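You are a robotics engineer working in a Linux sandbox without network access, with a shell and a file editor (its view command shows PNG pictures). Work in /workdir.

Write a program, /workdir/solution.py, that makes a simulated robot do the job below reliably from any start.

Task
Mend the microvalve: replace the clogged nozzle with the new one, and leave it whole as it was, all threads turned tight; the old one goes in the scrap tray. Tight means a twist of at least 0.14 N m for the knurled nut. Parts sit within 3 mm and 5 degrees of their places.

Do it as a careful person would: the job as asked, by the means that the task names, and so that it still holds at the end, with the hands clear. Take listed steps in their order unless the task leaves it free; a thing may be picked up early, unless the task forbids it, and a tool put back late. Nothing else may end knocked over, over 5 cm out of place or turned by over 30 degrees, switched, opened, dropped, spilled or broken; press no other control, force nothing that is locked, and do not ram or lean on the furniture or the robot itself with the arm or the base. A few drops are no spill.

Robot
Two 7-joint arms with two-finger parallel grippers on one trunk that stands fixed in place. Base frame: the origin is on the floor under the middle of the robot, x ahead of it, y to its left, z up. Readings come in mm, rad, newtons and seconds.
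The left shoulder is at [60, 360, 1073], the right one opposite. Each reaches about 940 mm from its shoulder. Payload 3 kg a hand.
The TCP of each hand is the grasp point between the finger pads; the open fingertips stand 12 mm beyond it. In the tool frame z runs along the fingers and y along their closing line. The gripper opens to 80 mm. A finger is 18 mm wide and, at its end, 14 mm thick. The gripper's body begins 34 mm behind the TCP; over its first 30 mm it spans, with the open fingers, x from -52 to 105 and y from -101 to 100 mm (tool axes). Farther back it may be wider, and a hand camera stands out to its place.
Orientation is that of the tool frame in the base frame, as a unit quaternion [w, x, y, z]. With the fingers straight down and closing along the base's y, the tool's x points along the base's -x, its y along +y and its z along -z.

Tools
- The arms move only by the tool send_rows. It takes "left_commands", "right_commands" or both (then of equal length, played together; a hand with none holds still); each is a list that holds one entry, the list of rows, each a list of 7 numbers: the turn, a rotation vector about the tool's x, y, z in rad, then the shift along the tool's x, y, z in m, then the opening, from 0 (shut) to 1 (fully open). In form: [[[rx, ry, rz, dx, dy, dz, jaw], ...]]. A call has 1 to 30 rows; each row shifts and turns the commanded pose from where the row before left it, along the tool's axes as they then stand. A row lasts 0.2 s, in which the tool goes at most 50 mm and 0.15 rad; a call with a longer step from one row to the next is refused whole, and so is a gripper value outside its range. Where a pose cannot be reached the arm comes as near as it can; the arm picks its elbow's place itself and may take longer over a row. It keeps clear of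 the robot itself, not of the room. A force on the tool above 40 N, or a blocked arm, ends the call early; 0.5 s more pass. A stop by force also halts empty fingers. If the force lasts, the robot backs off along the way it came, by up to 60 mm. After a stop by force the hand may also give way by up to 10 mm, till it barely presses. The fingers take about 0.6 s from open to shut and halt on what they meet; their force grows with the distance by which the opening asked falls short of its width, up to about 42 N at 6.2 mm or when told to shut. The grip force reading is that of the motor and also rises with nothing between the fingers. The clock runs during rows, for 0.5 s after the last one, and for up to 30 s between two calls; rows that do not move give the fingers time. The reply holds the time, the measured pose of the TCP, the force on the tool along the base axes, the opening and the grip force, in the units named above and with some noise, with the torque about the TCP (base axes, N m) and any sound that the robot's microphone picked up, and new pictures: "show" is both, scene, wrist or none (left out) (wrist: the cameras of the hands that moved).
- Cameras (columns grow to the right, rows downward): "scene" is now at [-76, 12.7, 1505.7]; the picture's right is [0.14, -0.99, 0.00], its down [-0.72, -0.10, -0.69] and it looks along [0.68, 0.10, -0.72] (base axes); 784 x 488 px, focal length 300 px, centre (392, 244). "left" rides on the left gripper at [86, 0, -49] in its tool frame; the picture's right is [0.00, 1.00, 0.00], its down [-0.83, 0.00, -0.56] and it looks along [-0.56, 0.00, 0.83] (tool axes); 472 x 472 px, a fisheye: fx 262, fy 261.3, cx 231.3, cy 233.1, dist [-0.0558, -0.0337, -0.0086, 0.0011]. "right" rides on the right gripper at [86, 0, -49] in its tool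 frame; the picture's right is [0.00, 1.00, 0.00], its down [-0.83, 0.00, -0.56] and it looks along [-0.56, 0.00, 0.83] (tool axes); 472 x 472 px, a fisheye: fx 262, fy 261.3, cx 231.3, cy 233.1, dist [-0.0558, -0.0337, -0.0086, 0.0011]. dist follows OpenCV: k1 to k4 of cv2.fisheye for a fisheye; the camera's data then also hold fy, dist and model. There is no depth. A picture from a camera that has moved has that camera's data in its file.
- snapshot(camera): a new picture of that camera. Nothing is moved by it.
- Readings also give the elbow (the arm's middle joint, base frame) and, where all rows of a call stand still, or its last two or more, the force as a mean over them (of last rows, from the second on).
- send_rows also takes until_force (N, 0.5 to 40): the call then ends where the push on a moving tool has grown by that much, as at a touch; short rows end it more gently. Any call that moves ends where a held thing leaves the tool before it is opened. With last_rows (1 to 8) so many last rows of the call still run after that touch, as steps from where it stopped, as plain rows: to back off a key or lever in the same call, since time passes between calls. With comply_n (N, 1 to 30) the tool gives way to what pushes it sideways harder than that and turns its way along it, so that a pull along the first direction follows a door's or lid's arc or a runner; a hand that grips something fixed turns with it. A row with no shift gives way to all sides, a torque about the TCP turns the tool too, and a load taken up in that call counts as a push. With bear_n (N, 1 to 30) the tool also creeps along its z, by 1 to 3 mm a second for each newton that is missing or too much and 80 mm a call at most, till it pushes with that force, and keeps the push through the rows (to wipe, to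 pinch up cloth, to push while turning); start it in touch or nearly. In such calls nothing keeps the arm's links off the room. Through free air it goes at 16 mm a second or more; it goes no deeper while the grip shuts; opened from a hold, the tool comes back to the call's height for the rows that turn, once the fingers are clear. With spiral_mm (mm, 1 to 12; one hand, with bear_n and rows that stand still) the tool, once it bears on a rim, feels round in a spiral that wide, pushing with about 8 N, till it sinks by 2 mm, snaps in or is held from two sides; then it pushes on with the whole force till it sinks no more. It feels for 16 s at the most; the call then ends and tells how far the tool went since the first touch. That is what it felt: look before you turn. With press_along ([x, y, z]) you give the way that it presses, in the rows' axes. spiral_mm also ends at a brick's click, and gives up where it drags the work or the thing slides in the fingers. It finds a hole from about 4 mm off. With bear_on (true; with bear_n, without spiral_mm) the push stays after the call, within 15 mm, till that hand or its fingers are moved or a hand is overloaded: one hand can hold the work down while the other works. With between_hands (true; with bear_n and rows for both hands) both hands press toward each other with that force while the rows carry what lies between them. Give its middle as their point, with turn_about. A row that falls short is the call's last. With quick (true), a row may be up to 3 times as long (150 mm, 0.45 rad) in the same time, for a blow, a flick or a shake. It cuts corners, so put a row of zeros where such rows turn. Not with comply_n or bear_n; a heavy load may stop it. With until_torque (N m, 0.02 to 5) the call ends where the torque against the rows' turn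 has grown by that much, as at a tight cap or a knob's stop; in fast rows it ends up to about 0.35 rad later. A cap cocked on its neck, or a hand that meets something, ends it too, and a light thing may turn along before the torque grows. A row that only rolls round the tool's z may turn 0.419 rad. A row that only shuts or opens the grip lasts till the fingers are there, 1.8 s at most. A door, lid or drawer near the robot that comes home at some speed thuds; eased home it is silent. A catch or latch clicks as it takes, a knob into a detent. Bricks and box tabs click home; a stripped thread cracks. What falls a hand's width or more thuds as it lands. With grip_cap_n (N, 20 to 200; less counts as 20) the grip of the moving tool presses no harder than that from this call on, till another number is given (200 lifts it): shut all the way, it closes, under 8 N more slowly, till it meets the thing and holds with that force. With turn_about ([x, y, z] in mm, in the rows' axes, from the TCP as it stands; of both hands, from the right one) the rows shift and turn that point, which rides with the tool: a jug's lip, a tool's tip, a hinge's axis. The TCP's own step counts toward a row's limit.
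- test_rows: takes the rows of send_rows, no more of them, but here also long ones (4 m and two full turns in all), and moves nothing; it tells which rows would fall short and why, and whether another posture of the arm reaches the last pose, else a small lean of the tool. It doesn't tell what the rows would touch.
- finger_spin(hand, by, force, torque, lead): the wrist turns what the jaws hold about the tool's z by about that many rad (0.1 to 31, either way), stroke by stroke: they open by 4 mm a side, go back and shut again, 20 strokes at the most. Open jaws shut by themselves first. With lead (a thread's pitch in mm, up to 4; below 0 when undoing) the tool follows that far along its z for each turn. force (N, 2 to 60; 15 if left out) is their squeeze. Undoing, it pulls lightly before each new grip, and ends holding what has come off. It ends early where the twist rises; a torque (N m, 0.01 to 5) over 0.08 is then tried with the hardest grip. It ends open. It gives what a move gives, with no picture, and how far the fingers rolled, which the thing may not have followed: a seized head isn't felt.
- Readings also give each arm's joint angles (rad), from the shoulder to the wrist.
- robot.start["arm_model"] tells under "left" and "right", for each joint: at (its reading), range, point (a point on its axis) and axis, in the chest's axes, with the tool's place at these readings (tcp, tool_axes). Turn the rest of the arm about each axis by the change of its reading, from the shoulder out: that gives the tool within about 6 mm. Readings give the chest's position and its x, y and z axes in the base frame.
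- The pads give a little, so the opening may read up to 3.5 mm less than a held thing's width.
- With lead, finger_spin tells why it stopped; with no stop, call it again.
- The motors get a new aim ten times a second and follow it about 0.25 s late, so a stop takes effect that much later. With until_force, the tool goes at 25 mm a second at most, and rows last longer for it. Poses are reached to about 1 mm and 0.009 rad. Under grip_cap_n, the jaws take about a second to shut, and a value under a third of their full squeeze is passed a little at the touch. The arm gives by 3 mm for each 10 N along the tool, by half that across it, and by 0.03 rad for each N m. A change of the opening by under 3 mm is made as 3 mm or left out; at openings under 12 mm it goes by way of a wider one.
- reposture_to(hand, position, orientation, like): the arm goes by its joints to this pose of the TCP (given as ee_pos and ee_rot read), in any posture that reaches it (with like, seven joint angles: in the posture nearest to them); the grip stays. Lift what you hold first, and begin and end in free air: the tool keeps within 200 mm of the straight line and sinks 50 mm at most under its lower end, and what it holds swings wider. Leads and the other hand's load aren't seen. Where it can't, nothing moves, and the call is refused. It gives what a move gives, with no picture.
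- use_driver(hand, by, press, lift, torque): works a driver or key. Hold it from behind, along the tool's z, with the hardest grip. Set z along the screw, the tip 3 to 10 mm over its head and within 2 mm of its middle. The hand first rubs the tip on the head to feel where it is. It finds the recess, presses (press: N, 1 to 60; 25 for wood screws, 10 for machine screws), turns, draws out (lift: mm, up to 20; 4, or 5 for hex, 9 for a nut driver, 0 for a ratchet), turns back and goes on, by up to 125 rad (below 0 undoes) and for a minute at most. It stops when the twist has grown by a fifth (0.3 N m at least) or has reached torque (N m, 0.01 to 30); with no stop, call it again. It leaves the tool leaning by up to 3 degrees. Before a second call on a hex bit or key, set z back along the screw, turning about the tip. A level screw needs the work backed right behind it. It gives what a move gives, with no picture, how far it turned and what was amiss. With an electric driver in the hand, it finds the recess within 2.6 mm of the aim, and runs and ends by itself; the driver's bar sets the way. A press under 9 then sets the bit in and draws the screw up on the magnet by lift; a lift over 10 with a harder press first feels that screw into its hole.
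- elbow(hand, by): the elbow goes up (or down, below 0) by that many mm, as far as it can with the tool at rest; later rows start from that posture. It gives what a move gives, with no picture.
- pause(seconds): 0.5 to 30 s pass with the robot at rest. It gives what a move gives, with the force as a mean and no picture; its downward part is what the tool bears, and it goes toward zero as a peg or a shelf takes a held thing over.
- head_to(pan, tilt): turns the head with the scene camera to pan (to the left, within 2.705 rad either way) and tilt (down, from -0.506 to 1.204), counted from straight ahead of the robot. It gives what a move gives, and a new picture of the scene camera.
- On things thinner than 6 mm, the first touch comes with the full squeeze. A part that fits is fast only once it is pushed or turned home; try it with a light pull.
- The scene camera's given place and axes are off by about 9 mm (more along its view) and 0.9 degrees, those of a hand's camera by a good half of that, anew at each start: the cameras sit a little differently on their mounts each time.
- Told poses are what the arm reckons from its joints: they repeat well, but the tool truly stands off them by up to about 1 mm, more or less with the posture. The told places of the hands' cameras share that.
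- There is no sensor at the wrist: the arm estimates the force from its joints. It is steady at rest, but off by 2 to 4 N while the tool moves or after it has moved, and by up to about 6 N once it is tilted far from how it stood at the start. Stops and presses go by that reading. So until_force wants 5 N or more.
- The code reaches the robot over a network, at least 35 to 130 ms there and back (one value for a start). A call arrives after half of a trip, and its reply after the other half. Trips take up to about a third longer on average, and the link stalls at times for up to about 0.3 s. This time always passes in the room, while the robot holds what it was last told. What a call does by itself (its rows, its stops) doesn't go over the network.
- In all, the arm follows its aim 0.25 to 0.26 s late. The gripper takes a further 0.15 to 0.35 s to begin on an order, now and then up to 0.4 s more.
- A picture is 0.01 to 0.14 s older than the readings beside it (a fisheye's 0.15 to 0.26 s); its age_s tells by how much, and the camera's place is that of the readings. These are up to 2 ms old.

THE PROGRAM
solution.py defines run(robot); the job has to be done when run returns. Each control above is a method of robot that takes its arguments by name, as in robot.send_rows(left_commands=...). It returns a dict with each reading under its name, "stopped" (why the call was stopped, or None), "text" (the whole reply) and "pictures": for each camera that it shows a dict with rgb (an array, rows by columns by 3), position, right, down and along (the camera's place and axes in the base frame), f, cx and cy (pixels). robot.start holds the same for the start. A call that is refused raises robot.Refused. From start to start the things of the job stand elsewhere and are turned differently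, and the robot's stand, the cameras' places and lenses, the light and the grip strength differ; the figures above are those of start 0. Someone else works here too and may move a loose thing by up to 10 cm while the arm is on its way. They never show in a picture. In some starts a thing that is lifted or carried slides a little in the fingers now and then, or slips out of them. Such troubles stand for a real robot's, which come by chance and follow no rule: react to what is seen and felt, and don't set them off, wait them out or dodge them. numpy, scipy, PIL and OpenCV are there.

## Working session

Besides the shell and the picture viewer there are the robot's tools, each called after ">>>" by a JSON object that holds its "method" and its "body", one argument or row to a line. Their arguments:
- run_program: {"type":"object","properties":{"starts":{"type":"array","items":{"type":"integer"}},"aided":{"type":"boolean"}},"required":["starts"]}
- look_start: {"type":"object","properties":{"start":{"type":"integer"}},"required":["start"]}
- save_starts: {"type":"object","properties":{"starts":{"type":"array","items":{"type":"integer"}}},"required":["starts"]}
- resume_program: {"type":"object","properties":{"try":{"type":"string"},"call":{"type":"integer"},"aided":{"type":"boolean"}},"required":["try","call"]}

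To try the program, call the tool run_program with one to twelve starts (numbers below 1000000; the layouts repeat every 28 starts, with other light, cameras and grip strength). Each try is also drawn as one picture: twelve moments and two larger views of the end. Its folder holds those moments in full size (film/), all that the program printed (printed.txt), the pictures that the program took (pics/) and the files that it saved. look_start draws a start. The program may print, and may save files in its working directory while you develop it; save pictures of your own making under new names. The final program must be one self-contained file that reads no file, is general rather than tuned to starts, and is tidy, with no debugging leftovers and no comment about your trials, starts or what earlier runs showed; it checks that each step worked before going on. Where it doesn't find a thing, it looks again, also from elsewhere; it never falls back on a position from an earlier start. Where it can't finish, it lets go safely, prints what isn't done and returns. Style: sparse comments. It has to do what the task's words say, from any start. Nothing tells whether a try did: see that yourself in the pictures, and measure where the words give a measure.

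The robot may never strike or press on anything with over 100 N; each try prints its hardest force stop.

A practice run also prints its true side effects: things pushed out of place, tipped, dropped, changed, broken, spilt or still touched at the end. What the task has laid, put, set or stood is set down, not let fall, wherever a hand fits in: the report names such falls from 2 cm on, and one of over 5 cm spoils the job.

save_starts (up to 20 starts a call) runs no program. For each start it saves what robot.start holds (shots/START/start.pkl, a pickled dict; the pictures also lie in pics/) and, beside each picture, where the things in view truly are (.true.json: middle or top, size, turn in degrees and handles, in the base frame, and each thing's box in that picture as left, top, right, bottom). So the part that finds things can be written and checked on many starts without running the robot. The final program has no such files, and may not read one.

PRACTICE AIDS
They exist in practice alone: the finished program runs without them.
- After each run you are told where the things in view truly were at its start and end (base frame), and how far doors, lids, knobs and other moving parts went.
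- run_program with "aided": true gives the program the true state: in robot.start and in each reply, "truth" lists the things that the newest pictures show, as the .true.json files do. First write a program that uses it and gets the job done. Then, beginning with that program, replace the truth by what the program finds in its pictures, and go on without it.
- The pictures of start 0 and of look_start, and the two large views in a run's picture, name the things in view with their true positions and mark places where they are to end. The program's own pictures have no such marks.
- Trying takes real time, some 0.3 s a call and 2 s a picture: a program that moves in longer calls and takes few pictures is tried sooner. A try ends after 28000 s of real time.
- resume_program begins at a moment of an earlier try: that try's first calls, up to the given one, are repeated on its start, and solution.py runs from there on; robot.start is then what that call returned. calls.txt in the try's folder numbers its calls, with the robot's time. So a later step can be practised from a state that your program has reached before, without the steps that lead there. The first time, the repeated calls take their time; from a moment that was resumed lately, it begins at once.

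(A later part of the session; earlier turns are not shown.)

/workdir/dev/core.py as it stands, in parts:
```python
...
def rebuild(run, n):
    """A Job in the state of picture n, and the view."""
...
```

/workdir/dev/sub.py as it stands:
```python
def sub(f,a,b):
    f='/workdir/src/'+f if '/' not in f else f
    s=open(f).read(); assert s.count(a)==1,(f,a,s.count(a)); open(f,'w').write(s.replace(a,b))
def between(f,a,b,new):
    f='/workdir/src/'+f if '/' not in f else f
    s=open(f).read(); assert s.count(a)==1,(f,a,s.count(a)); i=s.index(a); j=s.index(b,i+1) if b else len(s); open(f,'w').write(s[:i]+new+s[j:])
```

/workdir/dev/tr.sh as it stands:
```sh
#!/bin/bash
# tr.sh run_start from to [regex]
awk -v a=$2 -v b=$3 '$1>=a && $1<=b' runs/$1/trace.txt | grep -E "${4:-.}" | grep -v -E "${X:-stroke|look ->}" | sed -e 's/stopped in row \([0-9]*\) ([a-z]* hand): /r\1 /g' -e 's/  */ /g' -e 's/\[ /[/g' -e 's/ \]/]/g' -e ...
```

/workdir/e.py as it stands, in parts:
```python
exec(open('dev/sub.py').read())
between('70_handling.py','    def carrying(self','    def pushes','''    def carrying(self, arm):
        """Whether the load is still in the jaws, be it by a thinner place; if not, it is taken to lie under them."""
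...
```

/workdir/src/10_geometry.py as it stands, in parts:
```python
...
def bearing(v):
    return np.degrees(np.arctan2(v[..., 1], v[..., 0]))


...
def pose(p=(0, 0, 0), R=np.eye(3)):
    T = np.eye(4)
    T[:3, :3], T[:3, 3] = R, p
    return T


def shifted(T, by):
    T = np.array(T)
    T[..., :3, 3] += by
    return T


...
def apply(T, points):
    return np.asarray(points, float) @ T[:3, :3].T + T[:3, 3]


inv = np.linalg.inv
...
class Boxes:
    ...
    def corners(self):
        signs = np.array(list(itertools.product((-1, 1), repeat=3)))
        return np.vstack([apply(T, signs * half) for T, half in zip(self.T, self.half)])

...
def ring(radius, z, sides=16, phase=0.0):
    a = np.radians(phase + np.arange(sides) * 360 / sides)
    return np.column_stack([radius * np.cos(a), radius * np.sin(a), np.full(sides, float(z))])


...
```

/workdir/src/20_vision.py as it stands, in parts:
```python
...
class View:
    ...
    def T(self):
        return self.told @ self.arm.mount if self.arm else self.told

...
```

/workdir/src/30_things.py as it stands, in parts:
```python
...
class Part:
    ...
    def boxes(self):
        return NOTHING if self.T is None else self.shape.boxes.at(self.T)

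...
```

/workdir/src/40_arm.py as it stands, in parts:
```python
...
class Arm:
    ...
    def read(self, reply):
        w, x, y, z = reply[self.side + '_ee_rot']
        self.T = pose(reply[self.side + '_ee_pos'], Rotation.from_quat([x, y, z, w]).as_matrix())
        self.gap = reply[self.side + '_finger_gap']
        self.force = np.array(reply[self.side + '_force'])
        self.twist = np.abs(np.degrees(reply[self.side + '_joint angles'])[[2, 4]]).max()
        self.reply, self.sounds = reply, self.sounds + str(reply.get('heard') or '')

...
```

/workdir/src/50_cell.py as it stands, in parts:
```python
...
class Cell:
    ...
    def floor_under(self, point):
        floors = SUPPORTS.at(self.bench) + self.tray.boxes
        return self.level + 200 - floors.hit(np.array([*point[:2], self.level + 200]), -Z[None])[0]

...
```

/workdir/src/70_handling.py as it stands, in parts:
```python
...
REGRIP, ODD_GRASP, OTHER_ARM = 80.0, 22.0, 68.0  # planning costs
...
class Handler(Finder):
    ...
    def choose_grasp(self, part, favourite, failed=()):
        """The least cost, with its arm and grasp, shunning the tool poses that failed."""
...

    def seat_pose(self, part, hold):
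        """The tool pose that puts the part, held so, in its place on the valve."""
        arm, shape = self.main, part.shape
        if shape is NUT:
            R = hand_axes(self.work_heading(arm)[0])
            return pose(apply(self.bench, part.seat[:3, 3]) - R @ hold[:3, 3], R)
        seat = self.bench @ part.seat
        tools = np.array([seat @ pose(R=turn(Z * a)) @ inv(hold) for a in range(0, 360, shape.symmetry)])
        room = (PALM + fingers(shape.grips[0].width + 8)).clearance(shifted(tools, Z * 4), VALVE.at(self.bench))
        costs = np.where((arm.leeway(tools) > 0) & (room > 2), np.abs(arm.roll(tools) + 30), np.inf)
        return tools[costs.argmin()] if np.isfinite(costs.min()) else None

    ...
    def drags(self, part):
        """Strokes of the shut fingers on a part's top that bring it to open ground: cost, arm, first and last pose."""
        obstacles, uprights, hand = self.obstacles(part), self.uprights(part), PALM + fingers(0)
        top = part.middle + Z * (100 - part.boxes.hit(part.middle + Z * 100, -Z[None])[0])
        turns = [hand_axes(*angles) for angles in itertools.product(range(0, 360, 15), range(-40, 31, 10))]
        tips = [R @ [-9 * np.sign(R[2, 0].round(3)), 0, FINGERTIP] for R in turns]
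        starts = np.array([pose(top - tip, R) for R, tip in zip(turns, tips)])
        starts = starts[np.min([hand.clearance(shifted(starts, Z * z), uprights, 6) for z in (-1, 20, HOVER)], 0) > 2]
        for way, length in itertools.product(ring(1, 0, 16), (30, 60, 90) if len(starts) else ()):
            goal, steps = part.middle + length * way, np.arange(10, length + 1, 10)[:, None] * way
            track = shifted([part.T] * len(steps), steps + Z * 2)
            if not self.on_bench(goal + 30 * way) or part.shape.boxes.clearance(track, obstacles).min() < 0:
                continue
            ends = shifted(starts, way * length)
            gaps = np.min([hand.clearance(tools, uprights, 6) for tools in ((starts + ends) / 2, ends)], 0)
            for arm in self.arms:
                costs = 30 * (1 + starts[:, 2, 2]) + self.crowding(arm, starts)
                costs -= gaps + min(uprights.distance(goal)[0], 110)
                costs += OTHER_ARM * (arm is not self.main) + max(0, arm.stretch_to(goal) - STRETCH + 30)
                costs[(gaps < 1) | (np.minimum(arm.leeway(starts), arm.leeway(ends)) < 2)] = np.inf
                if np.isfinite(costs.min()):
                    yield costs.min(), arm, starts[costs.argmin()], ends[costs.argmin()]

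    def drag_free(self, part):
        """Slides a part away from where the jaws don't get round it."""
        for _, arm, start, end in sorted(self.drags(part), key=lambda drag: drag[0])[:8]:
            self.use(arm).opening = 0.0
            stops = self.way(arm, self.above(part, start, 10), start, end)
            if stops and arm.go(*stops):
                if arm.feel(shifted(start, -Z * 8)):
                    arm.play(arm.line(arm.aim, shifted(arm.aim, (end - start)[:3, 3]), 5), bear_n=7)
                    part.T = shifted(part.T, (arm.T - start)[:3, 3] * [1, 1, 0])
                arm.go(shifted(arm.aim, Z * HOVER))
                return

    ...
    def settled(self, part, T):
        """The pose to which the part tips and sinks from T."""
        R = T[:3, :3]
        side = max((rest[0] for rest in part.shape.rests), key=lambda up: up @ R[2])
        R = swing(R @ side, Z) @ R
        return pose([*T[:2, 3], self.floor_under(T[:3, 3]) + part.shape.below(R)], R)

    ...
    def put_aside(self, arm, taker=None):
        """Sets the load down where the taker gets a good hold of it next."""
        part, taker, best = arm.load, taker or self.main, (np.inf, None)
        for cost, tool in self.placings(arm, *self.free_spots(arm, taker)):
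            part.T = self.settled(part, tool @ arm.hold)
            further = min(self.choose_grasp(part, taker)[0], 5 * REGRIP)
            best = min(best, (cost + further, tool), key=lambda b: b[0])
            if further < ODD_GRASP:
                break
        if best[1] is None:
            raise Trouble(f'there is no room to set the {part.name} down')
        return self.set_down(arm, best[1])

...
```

```bash
cd /workdir && python3 - <<'E'
exec(open('dev/sub.py').read())
sub('70_handling.py', '''        for way, length in itertools.product(ring(1, 0, 16)''', '''        raised = shifted(part.T, Z * max(2, self.floor_under(part.middle) + 1 - part.boxes.corners()[:, 2].min()))
        for way, length in itertools.product(ring(1, 0, 16)''')
sub('70_handling.py', '''shifted([part.T] * len(steps), steps + Z * 2)''', '''shifted([raised] * len(steps), steps)''')
E
cat > /tmp/t7.py <<'E'
exec(open('dev/core.py').read())
Arm.reaches=lambda s,st: True
J,A,v=rebuild('048_start478',20); part=J.new; A.load=None
print((inv(J.bench)@J.leaflet.T[0]).round(2), J.leaflet.half)
D=sorted(J.drags(part),key=lambda d:d[0]); print(len(D))
for c,a,s,e in D[:5]:
    print(round(c),a.side,apply(inv(J.bench),s[:3,3]).round(),apply(inv(J.bench),e[:3,3]).round(),round(bearing(-s[:3,0])),round(float(np.degrees(np.arcsin(-s[2,0])))))
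E
python3 /tmp/t7.py; awk '$2>428 && $2<436' runs/048_start478/calls.txt
```

```text
[[  1.     0.02   0.01  87.42]
 [ -0.03   0.87   0.5  208.04]
 [  0.    -0.5    0.87 123.94]
 [  0.     0.     0.     1.  ]] [[273.89  30.   160.  ]]
11
-28 right [-1. 61. 28.] [27. 50. 28.] 45 -10
-28 right [-1. 61. 28.] [-29.  50.  28.] 45 -10
-17 right [-1. 68. 26.] [89. 68. 26.] 45 0
31 left [-1. 68. 26.] [89. 68. 26.] 45 0
40 left [-1. 61. 28.] [27. 50. 28.] 45 -10
194 430.9 s send_rows
195 431.0 s snapshot
```

```bash
cd /workdir && python3 - <<'E'
exec(open('dev/sub.py').read())
sub('70_handling.py', '''        """Slides a part away from where the jaws don't get round it."""
        for _, arm, start, end in sorted(self.drags(part), key=lambda drag: drag[0])[:8]:
''', '''        """Slides a part from where the jaws don't get round it to where they do."""
        drags = [(cost + self.grasp_cost(part, shifted(part.T, (end - start)[:3, 3]), self.main), arm, start, end)
                 for cost, arm, start, end in sorted(self.drags(part), key=lambda drag: drag[0])[:16]]
        for _, arm, start, end in sorted(drags, key=lambda drag: drag[0]):
''')
sub('70_handling.py', '''    def seat_pose(self, part, hold):''', '''    def grasp_cost(self, part, T, taker):
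        """What it would cost to pick the part up from that pose."""
        was, part.T = part.T, T
        cost = self.choose_grasp(part, taker)[0]
        part.T = was
        return min(cost, 8 * REGRIP)

    def seat_pose(self, part, hold):''')
sub('70_handling.py', '''            part.T = self.settled(part, tool @ arm.hold)
            further = min(self.choose_grasp(part, taker)[0], 5 * REGRIP)
''', '''            further = self.grasp_cost(part, self.settled(part, tool @ arm.hold), taker)
''')
E
python3 dev/mkresume.py 048_start478 19 'job.new.lost = True; job.hood.fitted = False; job.lay_in(job.new)'
```

```text
2016 solution.py
```

>>> {"method": "resume_program", "body": {
  "try": "048_start478",
  "call": 195,
  "aided": true
}}

```text
start 478: the program ran to its end; ended at 519 s after 36 calls; force stops 0; side effects: none; picture: runs/049_start478/film.png
truly, at the start (base frame, mm): nozzle middle [671.0, 99.0, 728.0], turned -103.0 degrees; nozzle hood middle [624.0, 45.0, 802.0], turned -45.0 degrees; scrap top [593.0, -126.0, 724.0], turned -8.0 degrees; scrap tray middle [593.0, -126.0, 731.0], turned -8.0 degrees; leaflet middle [830.0, 124.0, 853.0], turned -47.0 degrees
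truly, at the end (base frame, mm): nozzle middle [625.0, 44.0, 800.0], turned -46.0 degrees; heater plate middle [426.0, -27.0, 724.0], turned -45.0 degrees; nozzle hood middle [739.0, -195.0, 744.0], turned -60.0 degrees; knurled nut middle [512.0, -25.0, 727.0], turned 66.0 degrees; knurled nut middle [695.0, -68.0, 727.0], turned 56.0 degrees; clogged nozzle middle [594.0, -126.0, 738.0], turned -60.0 degrees; scrap top [593.0, -126.0, 724.0], turned -8.0 degrees; scrap tray middle [593.0, -126.0, 731.0], turned -8.0 degrees; leaflet middle [830.0, 124.0, 853.0], turned -47.0 degrees; door lever middle [573.0, 801.0, 1021.0], turned to -0.0 degrees (shut 0.0, open 40.0)
truly, parts that move: door lever turns from 0 (shut) to 40 (open) degrees: -0 at the start, -0 to -0 on the way, -0 at the end
```

```bash
cd /workdir && N=50 W=170 X="stroke|look ->|TEXT|untwist|withdraw|choose_grasp" dev/tr.sh 049_start478 0 2000
```

```text
 432 > put_on new nozzle
 432 > locate new nozzle
 440 measure new nozzle (v1,v2) [4.1 63.9 11.6] -> (1.0,<[-0.8 67.9 7.8] y154 t103@154>) m0.99 err[1.1 -0.2 0.6] dyaw-23 tt103
 440 > drag_free new nozzle
 477 feel <[-0.8 67.9 17.7] h90 p-0> -> True <[-0.7 68. 31.2] h90 p0> j33 gap0.0 r6 the force on the to 
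 481 BEAR <[89.8 67.7 28.6] h90 p-0> j31 gap0.0 ["right joints allow a turn about the tool's z of: [2.269, -3.665]"]
 483 > locate new nozzle
 491 measure new nozzle (v3,v4) [69.8 58.7 11.6] -> (0.9,<[69.5 60.6 14.5] y116 t0@116>) m0.95 err[-0.2 -0.9 0.3] dyaw3 tt0
 497 confirm new nozzle v5 -> True <[69.4 61. 14.5] y114 t0@114> err[0.1 -0.6 0.3] dyaw1 tt0
 504 feel <[69.4 61. 14.5] h84 p0> 7 -> False <[69.4 61.3 13.4] h84 p-0> j28 gap30.9 
 507 grasp grip17 -> True <[69.7 61.3 13.6] h84 p-0> j28 gap16.2 
 512 check_hold R -> None v6 hold [0.1 -0. -1.3] tilt -0.4 err[0.5 -0.6 0.3] dyaw1 tt0
 512 > insert R
 516 feel <[0. 0.1 76.2] h150 p0> 6 -> True <[0.2 0.5 79.6] h150 p0> j40 gap16.2 r5 the force on the to 
 518 confirm new nozzle v7 -> True <[0.2 0.5 80.5] y-0 t0@0> err[0.3 0.3 0.3] dyaw1 tt0
 518 seated new nozzle -> True 
```

```bash
cd /workdir; ls; ls runs | tail -5; wc -l src/*.py; cat dev/build.sh
```

```text
__pycache__
a.png
b.png
dev
e.py
ov0.png
ov1.png
pics
runs
shots
solution.py
src
src_v1
start0
t.py
t2.py
tab.py
048_start505
048_start506
048_start524
048_start525
049_start478
  158 src/10_geometry.py
  169 src/20_vision.py
  145 src/30_things.py
  166 src/40_arm.py
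  125 src/50_cell.py
  461 src/60_finding.py
  368 src/70_handling.py
  306 src/80_job.py
 1898 total
#!/bin/bash
# build.sh [extra files]: concatenates src into solution.py
cd /workdir; cat src/[1-9]*.py "$@" > solution.py; python3 -m py_compile solution.py && wc -l solution.py
```

```bash
cd /workdir; cat src/10_geometry.py src/20_vision.py src/30_things.py
```

```text
"""Replaces the clogged nozzle of the microvalve. Lengths are in mm, angles in degrees."""
import itertools
from collections import namedtuple
from contextlib import suppress
from functools import cached_property

import cv2
import numpy as np
from scipy.ndimage import map_coordinates
from scipy.optimize import least_squares
from scipy.spatial.transform import Rotation

X, Y, Z = np.eye(3)
FINGERS_DOWN = np.diag([-1.0, 1.0, -1.0])


class Trouble(Exception):
    """A step that cannot be finished."""


# ---------------------------------------------------------------- geometry

def unit(v):
    return v / (np.linalg.norm(v, axis=-1, keepdims=True) + 1e-12)


def wrap(angle, period=360):
    return (angle + period / 2) % period - period / 2


def bearing(v):
    return np.degrees(np.arctan2(v[..., 1], v[..., 0]))


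def angle_between(a, b):
    return np.degrees(np.arccos(np.clip(np.sum(unit(a) * unit(b), -1), -1, 1)))


def turn(rotvec):
    return Rotation.from_rotvec(rotvec, degrees=True).as_matrix()


def swing(a, b):
    """The least rotation that takes direction a to direction b."""
    axis = np.cross(a, b)
    if np.linalg.norm(axis) < 1e-9:
        axis = np.cross(a, X if abs(a[0]) < 0.5 else Y)
    return turn(unit(axis) * angle_between(a, b))


def pose(p=(0, 0, 0), R=np.eye(3)):
    T = np.eye(4)
    T[:3, :3], T[:3, 3] = R, p
    return T


def shifted(T, by):
    T = np.array(T)
    T[..., :3, 3] += by
    return T


def nudged(T, x):
    """T shifted by x[:3] and turned about its own origin by x[3:]."""
    return pose(T[:3, 3] + x[:3], turn(x[3:6]) @ T[:3, :3])


def apply(T, points):
    return np.asarray(points, float) @ T[:3, :3].T + T[:3, 3]


inv = np.linalg.inv


def hand_axes(heading, pitch=0.0):
    """Tool axes with the camera facing heading and the fingers leaning that way by pitch."""
    return turn(Z * heading) @ turn(-Y * pitch) @ FINGERS_DOWN


class Boxes:
    """Oriented boxes, each a pose and three half sizes."""

    def __init__(self, poses, halves):
        self.T, self.half = np.reshape(poses, (-1, 4, 4)), np.reshape(halves, (-1, 3))

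    @staticmethod
    def spanning(*spans):
        spans = np.array(spans, float).reshape(-1, 3, 2)
        return Boxes([pose(c) for c in spans.mean(2)], np.abs(np.diff(spans, axis=2)) / 2)

    def at(self, T):
        return Boxes(T @ self.T, self.half)

    def __add__(self, other):
        return Boxes(np.concatenate([self.T, other.T]), np.concatenate([self.half, other.half]))

    def corners(self):
        signs = np.array(list(itertools.product((-1, 1), repeat=3)))
        return np.vstack([apply(T, signs * half) for T, half in zip(self.T, self.half)])

    def distance(self, points):
        local = np.einsum('nmi,mij->nmj', np.reshape(points, (-1, 1, 3)) - self.T[:, :3, 3], self.T[:, :3, :3])
        return np.linalg.norm(np.maximum(np.abs(local) - self.half, 0), axis=2).min(1, initial=1e3)

    def hit(self, origin, rays, grow=0.0):
        """Distance along each ray to the first box."""
        depth = np.full(len(rays), np.inf)
        for T, half in zip(self.T, self.half + grow):
            start, step = (origin - T[:3, 3]) @ T[:3, :3], rays @ T[:3, :3] + 1e-12
            a, b = (-half - start) / step, (half - start) / step
            near, far = np.minimum(a, b).max(1), np.maximum(a, b).min(1)
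            depth = np.where((near < far) & (far > 0), np.minimum(depth, near), depth)
        return depth

    def clearance(self, poses, others, enough=30.0):
        """Least gap (by separating axes) to the others, with these boxes carried to each of the poses."""
        poses = np.reshape(poses, (-1, 4, 4))
        mine = poses[:, None] @ self.T
        offset = mine[:, :, None, :3, 3] - others.T[:, :3, 3]
        outside = np.abs(np.einsum('nabi,bij->nabj', offset, others.T[:, :3, :3], optimize=True)) - others.half
        n, a, b = np.nonzero(outside.max(3) - np.linalg.norm(self.half, axis=1)[:, None] < enough)
        axes, ha, hb = mine[n, a, :3, :3], self.half[a], others.half[b]
        R = axes.transpose(0, 2, 1) @ others.T[b, :3, :3]
        t, size = np.einsum('ki,kij->kj', offset[n, a, b], axes), np.abs(R)
        gap = np.maximum((np.abs(t) - ha - np.einsum('kij,kj->ki', size, hb)).max(1),
                         (outside[n, a, b] - np.einsum('kij,ki->kj', size, ha)).max(1))
        for i, j in itertools.product(range(3), repeat=2):
            i1, i2, j1, j2 = (i + 1) % 3, (i + 2) % 3, (j + 1) % 3, (j + 2) % 3
            apart = (np.abs(t[:, i2] * R[:, i1, j] - t[:, i1] * R[:, i2, j])
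                     - ha[:, i1] * size[:, i2, j] - ha[:, i2] * size[:, i1, j]
                     - hb[:, j1] * size[:, i, j2] - hb[:, j2] * size[:, i, j1])
            length = np.hypot(R[:, i1, j], R[:, i2, j])
            gap = np.where(length > 0.02, np.maximum(gap, apart / (length + 1e-9)), gap)
        least = np.full(len(poses), float(enough))
        np.minimum.at(least, n, gap)
        return least


NOTHING = Boxes([], [])


def ring(radius, z, sides=16, phase=0.0):
    a = np.radians(phase + np.arange(sides) * 360 / sides)
    return np.column_stack([radius * np.cos(a), radius * np.sin(a), np.full(sides, float(z))])


def lattice(xs, ys, zs):
    return np.array(list(itertools.product(xs, ys, zs)), float)


def square(reach, step):
    steps = np.arange(-reach, reach + step / 2, step)
    return lattice(steps, steps, [0])


def rounded(half_x, half_y, radius, z):
    corner = ring(radius, z, 12, 15)
    return corner + np.sign(corner) * [half_x - radius, half_y - radius, 0]


# ---------------------------------------------------------------- pictures

class View:
    """A picture, white-balanced on the bench, with its camera's geometry."""

    def __init__(self, picture, arm=None, fingers=NOTHING):
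        self.lens, self.arm, self.fingers = picture, arm, fingers
        self.told = pose(picture['position'], np.column_stack([picture[k] for k in ('right', 'down', 'along')]))
        rgb = picture['rgb'].astype(np.float32)
        level = rgb.mean(2)
        pale = (np.ptp(rgb, axis=2) < 0.35 * level) & (level >= np.median(level[level > 12]))
        self.rgb = rgb / np.median(rgb[pale], axis=0)
        r, g, b = cv2.GaussianBlur(self.rgb, (0, 0), 0.7).transpose(2, 0, 1)
        self.red, self.yellow, self.level = (r - g) / (r + g + 0.1), (g - b) / (g + b + 0.1), (r + g + b) / 3

    @property
    def T(self):
        return self.told @ self.arm.mount if self.arm else self.told

    @property
    def eye(self):
        return self.T[:3, 3]

    @cached_property
    def edges(self):
        """The edges' doubled direction as two components, and their strength from 0 to 1."""
        dy, dx = np.gradient(np.log(self.level + 0.1))
        power = dx ** 2 + dy ** 2
        noise = (0.005 + 1.6 * np.median(power) ** 0.5) ** 2
        return np.array([dx ** 2 - dy ** 2, 2 * dx * dy, power]) / (power + noise)

    def bend(self, theta):
        return theta * np.polyval([*self.lens['dist'][::-1], 1], theta ** 2)

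    def project(self, points):
        lens, P = self.lens, apply(inv(self.T), points)
        r = np.hypot(P[..., 0], P[..., 1]) + 1e-9
        theta = np.minimum(np.arctan2(r, P[..., 2]), 1.15)
        scale = (self.bend(theta) if 'dist' in lens else np.tan(theta)) / r
        return P[..., :2] * scale[..., None] * [lens['f'], lens.get('fy', lens['f'])] + [lens['cx'], lens['cy']]

    def own_rays(self, pixels):
        lens = self.lens
        xy = (np.asarray(pixels, float) - [lens['cx'], lens['cy']]) / [lens['f'], lens.get('fy', lens['f'])]
        r = np.linalg.norm(xy, axis=-1, keepdims=True) + 1e-9
        table = np.linspace(0, 1.15, 400)
        theta = np.interp(r, self.bend(table), table) if 'dist' in lens else np.arctan(r)
        return np.concatenate([xy / r * np.sin(theta), np.cos(theta)], axis=-1)

    def rays(self, pixels):
        return self.own_rays(pixels) @ self.T[:3, :3].T

    def on_level(self, pixels, z):
        rays = self.rays(pixels)
        return self.eye + rays * (z - self.eye[2]) / np.minimum(rays[..., 2:], -1e-3)

    def inside(self, pixels):
        pixels = np.asarray(pixels)
        h, w = self.level.shape
        within = np.all((pixels > 3) & (pixels < [w - 4, h - 4]), axis=-1)
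        if 'dist' in self.lens:
            within &= np.linalg.norm(pixels - [self.lens['cx'], self.lens['cy']], axis=-1) < 0.9 * self.lens['f']
        return within

    def sample(self, image, pixels):
        return map_coordinates(image, np.moveaxis(pixels[..., ::-1], -1, 0), order=1, mode='nearest')

    def blobs(self, mask, least=12):
        """Pixel lists of the connected patches of a mask."""
        count, labels, stats, _ = cv2.connectedComponentsWithStats(mask.astype(np.uint8))
        return [np.argwhere(labels == i)[:, ::-1] for i in range(1, count) if stats[i, cv2.CC_STAT_AREA] >= least]

    def outline(self, blob, tint):
        """Sub-pixel points on a blob's rim, where the tint falls off sharply; a strong tint saturates."""
        mask = np.zeros(self.level.shape, np.uint8)
        mask[blob[:, 1], blob[:, 0]] = 1
        rim = max(cv2.findContours(mask, cv2.RETR_EXTERNAL, cv2.CHAIN_APPROX_NONE)[0], key=len)[:, 0].astype(float)
        along = unit(np.roll(rim, -3, 0) - np.roll(rim, 3, 0))
        keep = slice(None, None, max(1, len(rim) // 120))
        rim, out = rim[keep], np.column_stack([-along[:, 1], along[:, 0]])[keep]
        steps = np.arange(-3.5, 3.6, 0.5)
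        profile = self.sample(np.tanh(self.rgb @ np.float32(tint)), rim[:, None] + out[:, None] * steps[:, None])
        fall = profile[:, :-2] - profile[:, 2:]
        weight = np.maximum(fall - 0.5 * fall.max(1, keepdims=True), 0) + 1e-9
        rim = rim + out * (weight @ steps[1:-1] / weight.sum(1))[:, None]
        return rim[self.inside(rim) & (fall.max(1) > max(0, 0.4 * np.percentile(fall.max(1), 70)))]


def off_silhouette(pieces, T, camera, rays):
    """Signed distance of camera rays from the silhouette of convex pieces at pose T, in mm at the thing."""
    local = inv(camera) @ T
    reach = np.linalg.norm(local[:3, 3])
    ahead = local[:3, 3] / reach
    side = unit(np.array([ahead[2], 0, -ahead[0]]))
    frame = np.column_stack([side, np.cross(ahead, side), ahead])
    seen = rays @ frame
    seen = reach * seen[:, :2] / np.maximum(seen[:, 2:], 0.05)
    off = np.full(len(rays), np.inf)
    for piece in pieces:
        corners = apply(local, piece) @ frame
        corners = reach * corners[:, :2] / np.maximum(corners[:, 2:], 1)
        hull = corners[cv2.convexHull(corners.astype(np.float32), returnPoints=False)[:, 0]]
        normal = unit((np.roll(hull, -1, 0) - hull)[:, ::-1] * [1, -1])
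        off = np.minimum(off, (seen @ normal.T - np.sum(hull * normal, 1)).max(1))
    return off


def softened(residual):
    return np.sign(residual) * np.sqrt(np.log1p(residual ** 2))


def fit_pose(pieces, guess, rims, freedom, scales=(4.0, 0.8)):
    """Best pose for rims [(view, pixels)] and the share of rim points on its silhouette.

    Each row of freedom is one likely nudge of the guess."""
    freedom = np.array(freedom, float)
    rays = [(view.T, view.own_rays(pixels)) for view, pixels in rims]
    grain = [0.4 + 0.7 * np.linalg.norm(guess[:3, 3] - view.eye) / view.lens['f'] for view, _ in rims]

    def misses(x):
        T = nudged(guess, x @ freedom)
        return [off_silhouette(pieces, T, *seen) / g for seen, g in zip(rays, grain)]

    def residual(x, scale):
        return np.concatenate([x] + [softened(m / scale) * min(1, 5 / np.sqrt(len(m))) for m in misses(x)])

    x = np.zeros(len(freedom))
    for scale in scales:
        x = least_squares(residual, x, args=(scale,), method='lm', xtol=1e-4, ftol=1e-4, max_nfev=150).x
    return nudged(guess, x @ freedom), float(np.mean([np.mean(1 / (1 + m ** 4)) for m in misses(x)]))


def sliding(shift, spin):
    return [[shift, 0, 0, 0, 0, 0], [0, shift, 0, 0, 0, 0], [0, 0, 0, 0, 0, spin]]


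def crossing(a, rays_a, b, rays_b):
    """Where rays from eyes a and b pass closest, and by how much they miss."""
    normal = np.cross(rays_a, rays_b)
    normal = normal / (np.sum(normal ** 2, -1, keepdims=True) + 1e-9)
    p = a + rays_a * np.sum(np.cross(b - a, rays_b) * normal, -1, keepdims=True)
    q = b + rays_b * np.sum(np.cross(b - a, rays_a) * normal, -1, keepdims=True)
    return (p + q) / 2, np.linalg.norm(p - q, axis=-1)


def printed_points(a, b):
    """Places of the features that two views share."""
    sift = cv2.SIFT_create(contrastThreshold=0.02)
    (keys_a, marks_a), (keys_b, marks_b) = (
        sift.detectAndCompute(np.clip(v.level * 170, 0, 255).astype(np.uint8), None) for v in (a, b))
    if min(len(keys_a), len(keys_b)) < 2:
        return np.zeros((0, 3))
    pairs = [(keys_a[m.queryIdx].pt, keys_b[m.trainIdx].pt)
             for m, second in cv2.BFMatcher().knnMatch(marks_a, marks_b, k=2) if m.distance < 0.8 * second.distance]
    pairs = np.reshape(pairs, (-1, 2, 2)) - 0.25
    rays_a, rays_b = a.rays(pairs[:, 0]), b.rays(pairs[:, 1])
    points, miss = crossing(a.eye, rays_a, b.eye, rays_b)
    return points[(miss < 3) & (angle_between(rays_a, rays_b) > 8)]


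def edge_match(view, points, ways, shifts):
    """For each shift, how well the picture's edges run through the points in those directions."""
    pixels, middle = view.project(points), points.mean(0)
    dx, dy = unit(view.project(points + ways) - pixels).T
    places = pixels + (view.project(middle + shifts) - view.project(middle))[:, None]
    cosine, sine = (view.sample(image, places) for image in view.edges[:2])
    return (cosine * (dy ** 2 - dx ** 2) - sine * 2 * dx * dy).mean(1)


# ---------------------------------------------------------------- the things

# Bench frame: origin on the bench under the valve, x along the valve, y toward its back.
USUAL_BENCH_HEIGHT = 720.0
BENCH_AREA = ((-320, 340), (-225, 260))
SUPPORTS = Boxes.spanning((-600, 600, -500, 600, -40, 0), (-70, 70, -45, 45, 0, 8),
                          (-255, -105, -118, 62, 0, 6), (115, 225, 15, 65, 0, 6))
BRASS_FITTING = Boxes.spanning((-60, -47, -4.5, 4.5, 34, 45))
VALVE = BRASS_FITTING + Boxes.spanning(
    (-47, 47, -18, 18, 8, 58), (47, 58, -6, 6, 31, 44), (-38, 38, -33, 30, 8, 21), (-42, 42, -13, 13, 58, 66),
    (-36, -24, -6, 6, 66, 76), (24, 36, -6, 6, 66, 76), (-33, -27, -3, 3, 76, 97), (27, 33, -3, 3, 76, 97),
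    (-2, 2, -2, 2, 66, 73))
PEGS = Boxes.spanning((-202, -194, -48, -8, 6, 14), (-166, -158, -48, -8, 6, 14), (-222, -218, -86, -81, 6, 14),
                      (-142, -138, -86, -81, 6, 14), (145, 150, 38, 42, 6, 13), (190, 195, 38, 42, 6, 13))
STUD_OFFSET, THREAD_PITCH, THREAD_LENGTH = 30.0, 1.0, 6.0
FULL_OPENING, FINGERTIP = 80.0, 12.0


class Grip:
    """Jaws across one of the axes (None: any across z), with the pads on the points and off the avoided ones."""

    def __init__(self, axes, width, points, slack, avoid=np.zeros((0, 3)), spread=2.0):
        self.axes, self.width, self.points, self.slack = axes, width, points, slack
        self.avoid, self.spread = avoid, spread


class Shape:
    """A kind of thing about its middle.

    A rest is the side that is up, the lean from which it settles there, and the regrips needed to stand it up.
    It is fitted with the first grip, the fingertips a rise above its underside, from an entry above its seat.
    """

    def __init__(self, pieces, colour=None, tint=None, area=None, grips=(), rests=((Z, 0, 0),), boxes=None,
                 certain=0.55, rise=0.0, flats=0, symmetry=360, entry=0.0):
        self.pieces, self.colour, self.tint, self.area, self.certain = pieces, colour, tint, area, certain
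        self.grips, self.rests, self.flats, self.symmetry, self.entry = grips, rests, flats, symmetry, entry
        self.corners = np.vstack(pieces)
        self.top, self.radius = self.corners[:, 2].max(), np.linalg.norm(self.corners, axis=1).max()
        self.boxes = boxes or Boxes.spanning(*[np.column_stack([p.min(0), p.max(0)]) for p in pieces])
        self.hold = pose(Z * (rise + FINGERTIP - self.below(np.eye(3))), FINGERS_DOWN @ turn(Z * flats))

    def below(self, R):
        """How far the thing reaches under its middle when turned by R."""
        return -(self.corners @ R[2]).min()


def shank(low, high):
    return lattice([0], [0], np.arange(low, high + 0.1, 2))


def lying(steps):
    return [(up, 17, steps) for up in ring(1, 0, 12)]


def nozzle_shape(colour, tint, steps):
    hexagon = np.vstack([ring(9.8, z, 6, 30) for z in (-14.5, -4.5)])
    neck = np.vstack([ring(5.75, -4.5), ring(5.75, 6.5), ring(1, 14.5)])
    grips = [Grip(None, 17, shank(-13.5, -5.5), 35, spread=4.5),
             Grip(None, 11.5, shank(-3, 5), 20, avoid=np.vstack([ring(9.8, z) for z in (-14.5, -9.5, -4.5)])),
             Grip([Z], 29, np.zeros((3, 3)), 10)]
    tip_down = [(unit(up), 0, steps) for up in ring(1, -0.23, 12)]
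    return Shape([hexagon, neck], colour, tint, (60, 750), grips, [(Z, 22, 0), *lying(steps), *tip_down],
                 rise=2.5, flats=30, symmetry=60, entry=7)


NEW_NOZZLE = nozzle_shape(lambda v: (v.yellow > 0.15) & (v.red > 0.04) & (v.red < 0.33), (2, 0, -2), 1)
OLD_NOZZLE = nozzle_shape(lambda v: (v.yellow > 0.1) & (v.red > v.yellow / 3) & (v.red < 0.36) & (v.level < 0.27),
                          (-0.1, -0.1, 0), 0)
HOOD = Shape([np.vstack([rounded(45, 17, 4.5, -23), rounded(45, 17, 4.5, 22.4), rounded(44.5, 16.5, 4.5, 23.5),
                         rounded(43.4, 15.4, 4.5, 24)])],
             lambda v: (v.yellow < -0.13) & (v.red < -0.08), (-0.1, 0, 0.1), (900, 9000),
             [Grip([Y], 34, lattice(range(-36, 37, 8), [0], range(-18, 19, 6)), 20),
              Grip([Z], 47.5, np.vstack([lattice((-43, 43), range(-12, 13, 4), [0]),
                                         lattice(range(-40, 41, 5), (-16, 16), [0])]), 14)],
             [(Z, 15, 0), (X, 11, 1), (Y, 20, 2), (-X, 11, 1), (-Y, 20, 2), (-Z, 15, 2)], rise=22, entry=41)
PLATE = Shape([np.vstack([rounded(39.5, 12, 1, z) for z in (-4.5, 4.5)])],
              lambda v: v.red > 0.3, (3, -3, 0), (400, 2800),
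              [Grip([Y], 24, lattice(range(-36, 37, 4), [0], (-2, 0, 2)), 25),
               Grip([Z], 9, lattice(range(-36, 37, 6), range(-9, 10, 6), [0]), 25)],
              [(Z, 25, 0), (X, 4, 1), (Y, 10, 2), (-X, 4, 1), (-Y, 10, 2), (-Z, 25, 0)], rise=2, entry=21)
NUT = Shape([np.vstack([ring(10.25, -3), ring(10.25, 7)]), np.vstack([ring(6, -7), ring(6, -3)])],
            grips=[Grip(None, 20.5, shank(-2, 6), 25), Grip([Z], 14, ring(3, 0, 6), 60, spread=11)],
            rests=[(Z, 20, 0), *lying(1), (-Z, 20, 2)], certain=0.33, rise=3.5, symmetry=15, entry=12)
TRAY = Shape([np.vstack([rounded(55, 45, 5, 11), rounded(54, 44, 5, -9), rounded(52, 42, 5, -11)])],
             lambda v: (v.yellow > 0.3) & (v.red < 0.2), (0.1, 0.1, -0.2), (4000, 20000),
             boxes=Boxes.spanning((-55, 55, -45, 45, -11, -7), (-55, -52, -45, 45, -7, 11), (52, 55, -45, 45, -7, 11),
                                  (-55, 55, -45, -42, -7, 11), (-55, 55, 42, 45, -7, 11)))


def nut_edges(T, eye):
    """The points of a nut's edges that show from the eye, and the edges' directions."""
    eye = apply(inv(T), eye)
    side = unit(np.cross(Z, eye))
    circles = np.vstack([ring(r, z, int(3 * r)) for r, z in ((9.9, 6.8), (10, -2.9), (5.9, -6.9), (3.4, 7), (3.4, -7))])
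    lines = np.vstack([shank(low, high) + s * r * side
                       for r, low, high in ((10.1, -2, 6), (6, -6, -4)) for s in (-1, 1)])
    if abs(T[2, 2]) < 0.9:
        knurl = np.vstack([ring(10.1, z, 18) for z in (-0.5, 2, 4.5)])
        lines = np.vstack([lines, knurl[angle_between(knurl * [1, 1, 0], eye - knurl) < 81]])
    points, ways = np.vstack([circles, lines]), np.vstack([unit(np.cross(Z, circles)), np.tile(Z, (len(lines), 1))])
    x, y, z = (points + unit(eye - points) * np.arange(1.5, 22, 0.7)[:, None, None]).T
    hidden = ((np.hypot(x, y) < 9.7) & (np.abs(z - 2) < 4.7)) | ((np.hypot(x, y) < 5.6) & (np.abs(z + 4) < 2.8))
    return apply(T, points[~hidden.any(1)]), ways[~hidden.any(1)] @ T[:3, :3].T


def bore_shade(views, T):
    """How bright a nut's bore is against the face around it, in the views that look into it."""
    shades = []
    for view in views:
        facing = unit(apply(inv(T), view.eye))[2]
        if abs(facing) > 0.3:
            circles = (apply(T, ring(r, 7 * np.sign(facing))) for r in (1.5, 4.8))
            bore, face = (view.sample(view.level, view.project(circle)) for circle in circles)
            shades.append(np.median(bore) / (np.median(face) + 0.01))
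    return min(np.mean(shades or 1), 1)


def fit_nut(views, guesses, shifts):
    """The match and the pose of the best of the guesses, each tried at all the shifts."""
    fits = []
    for T in guesses:
        match = np.mean([edge_match(view, *nut_edges(T, view.eye), shifts) for view in views], 0)
        fits.append((match.max(), shifted(T, shifts[match.argmax()])))
    return max(fits, key=lambda f: f[0])


class Part:
    """T is where it was last known to be; seat is its place on the valve, in the bench frame."""

    def __init__(self, name, shape, seat=None, fitted=True):
        self.name, self.shape, self.T = name, shape, None
        self.lost, self.tumbled, self.regrips = False, False, []
        self.seat = None if seat is None else pose(seat)
        self.fitted = fitted and seat is not None

    @property
    def boxes(self):
        return NOTHING if self.T is None else self.shape.boxes.at(self.T)

    @property
    def middle(self):
        return self.T[:3, 3]
```

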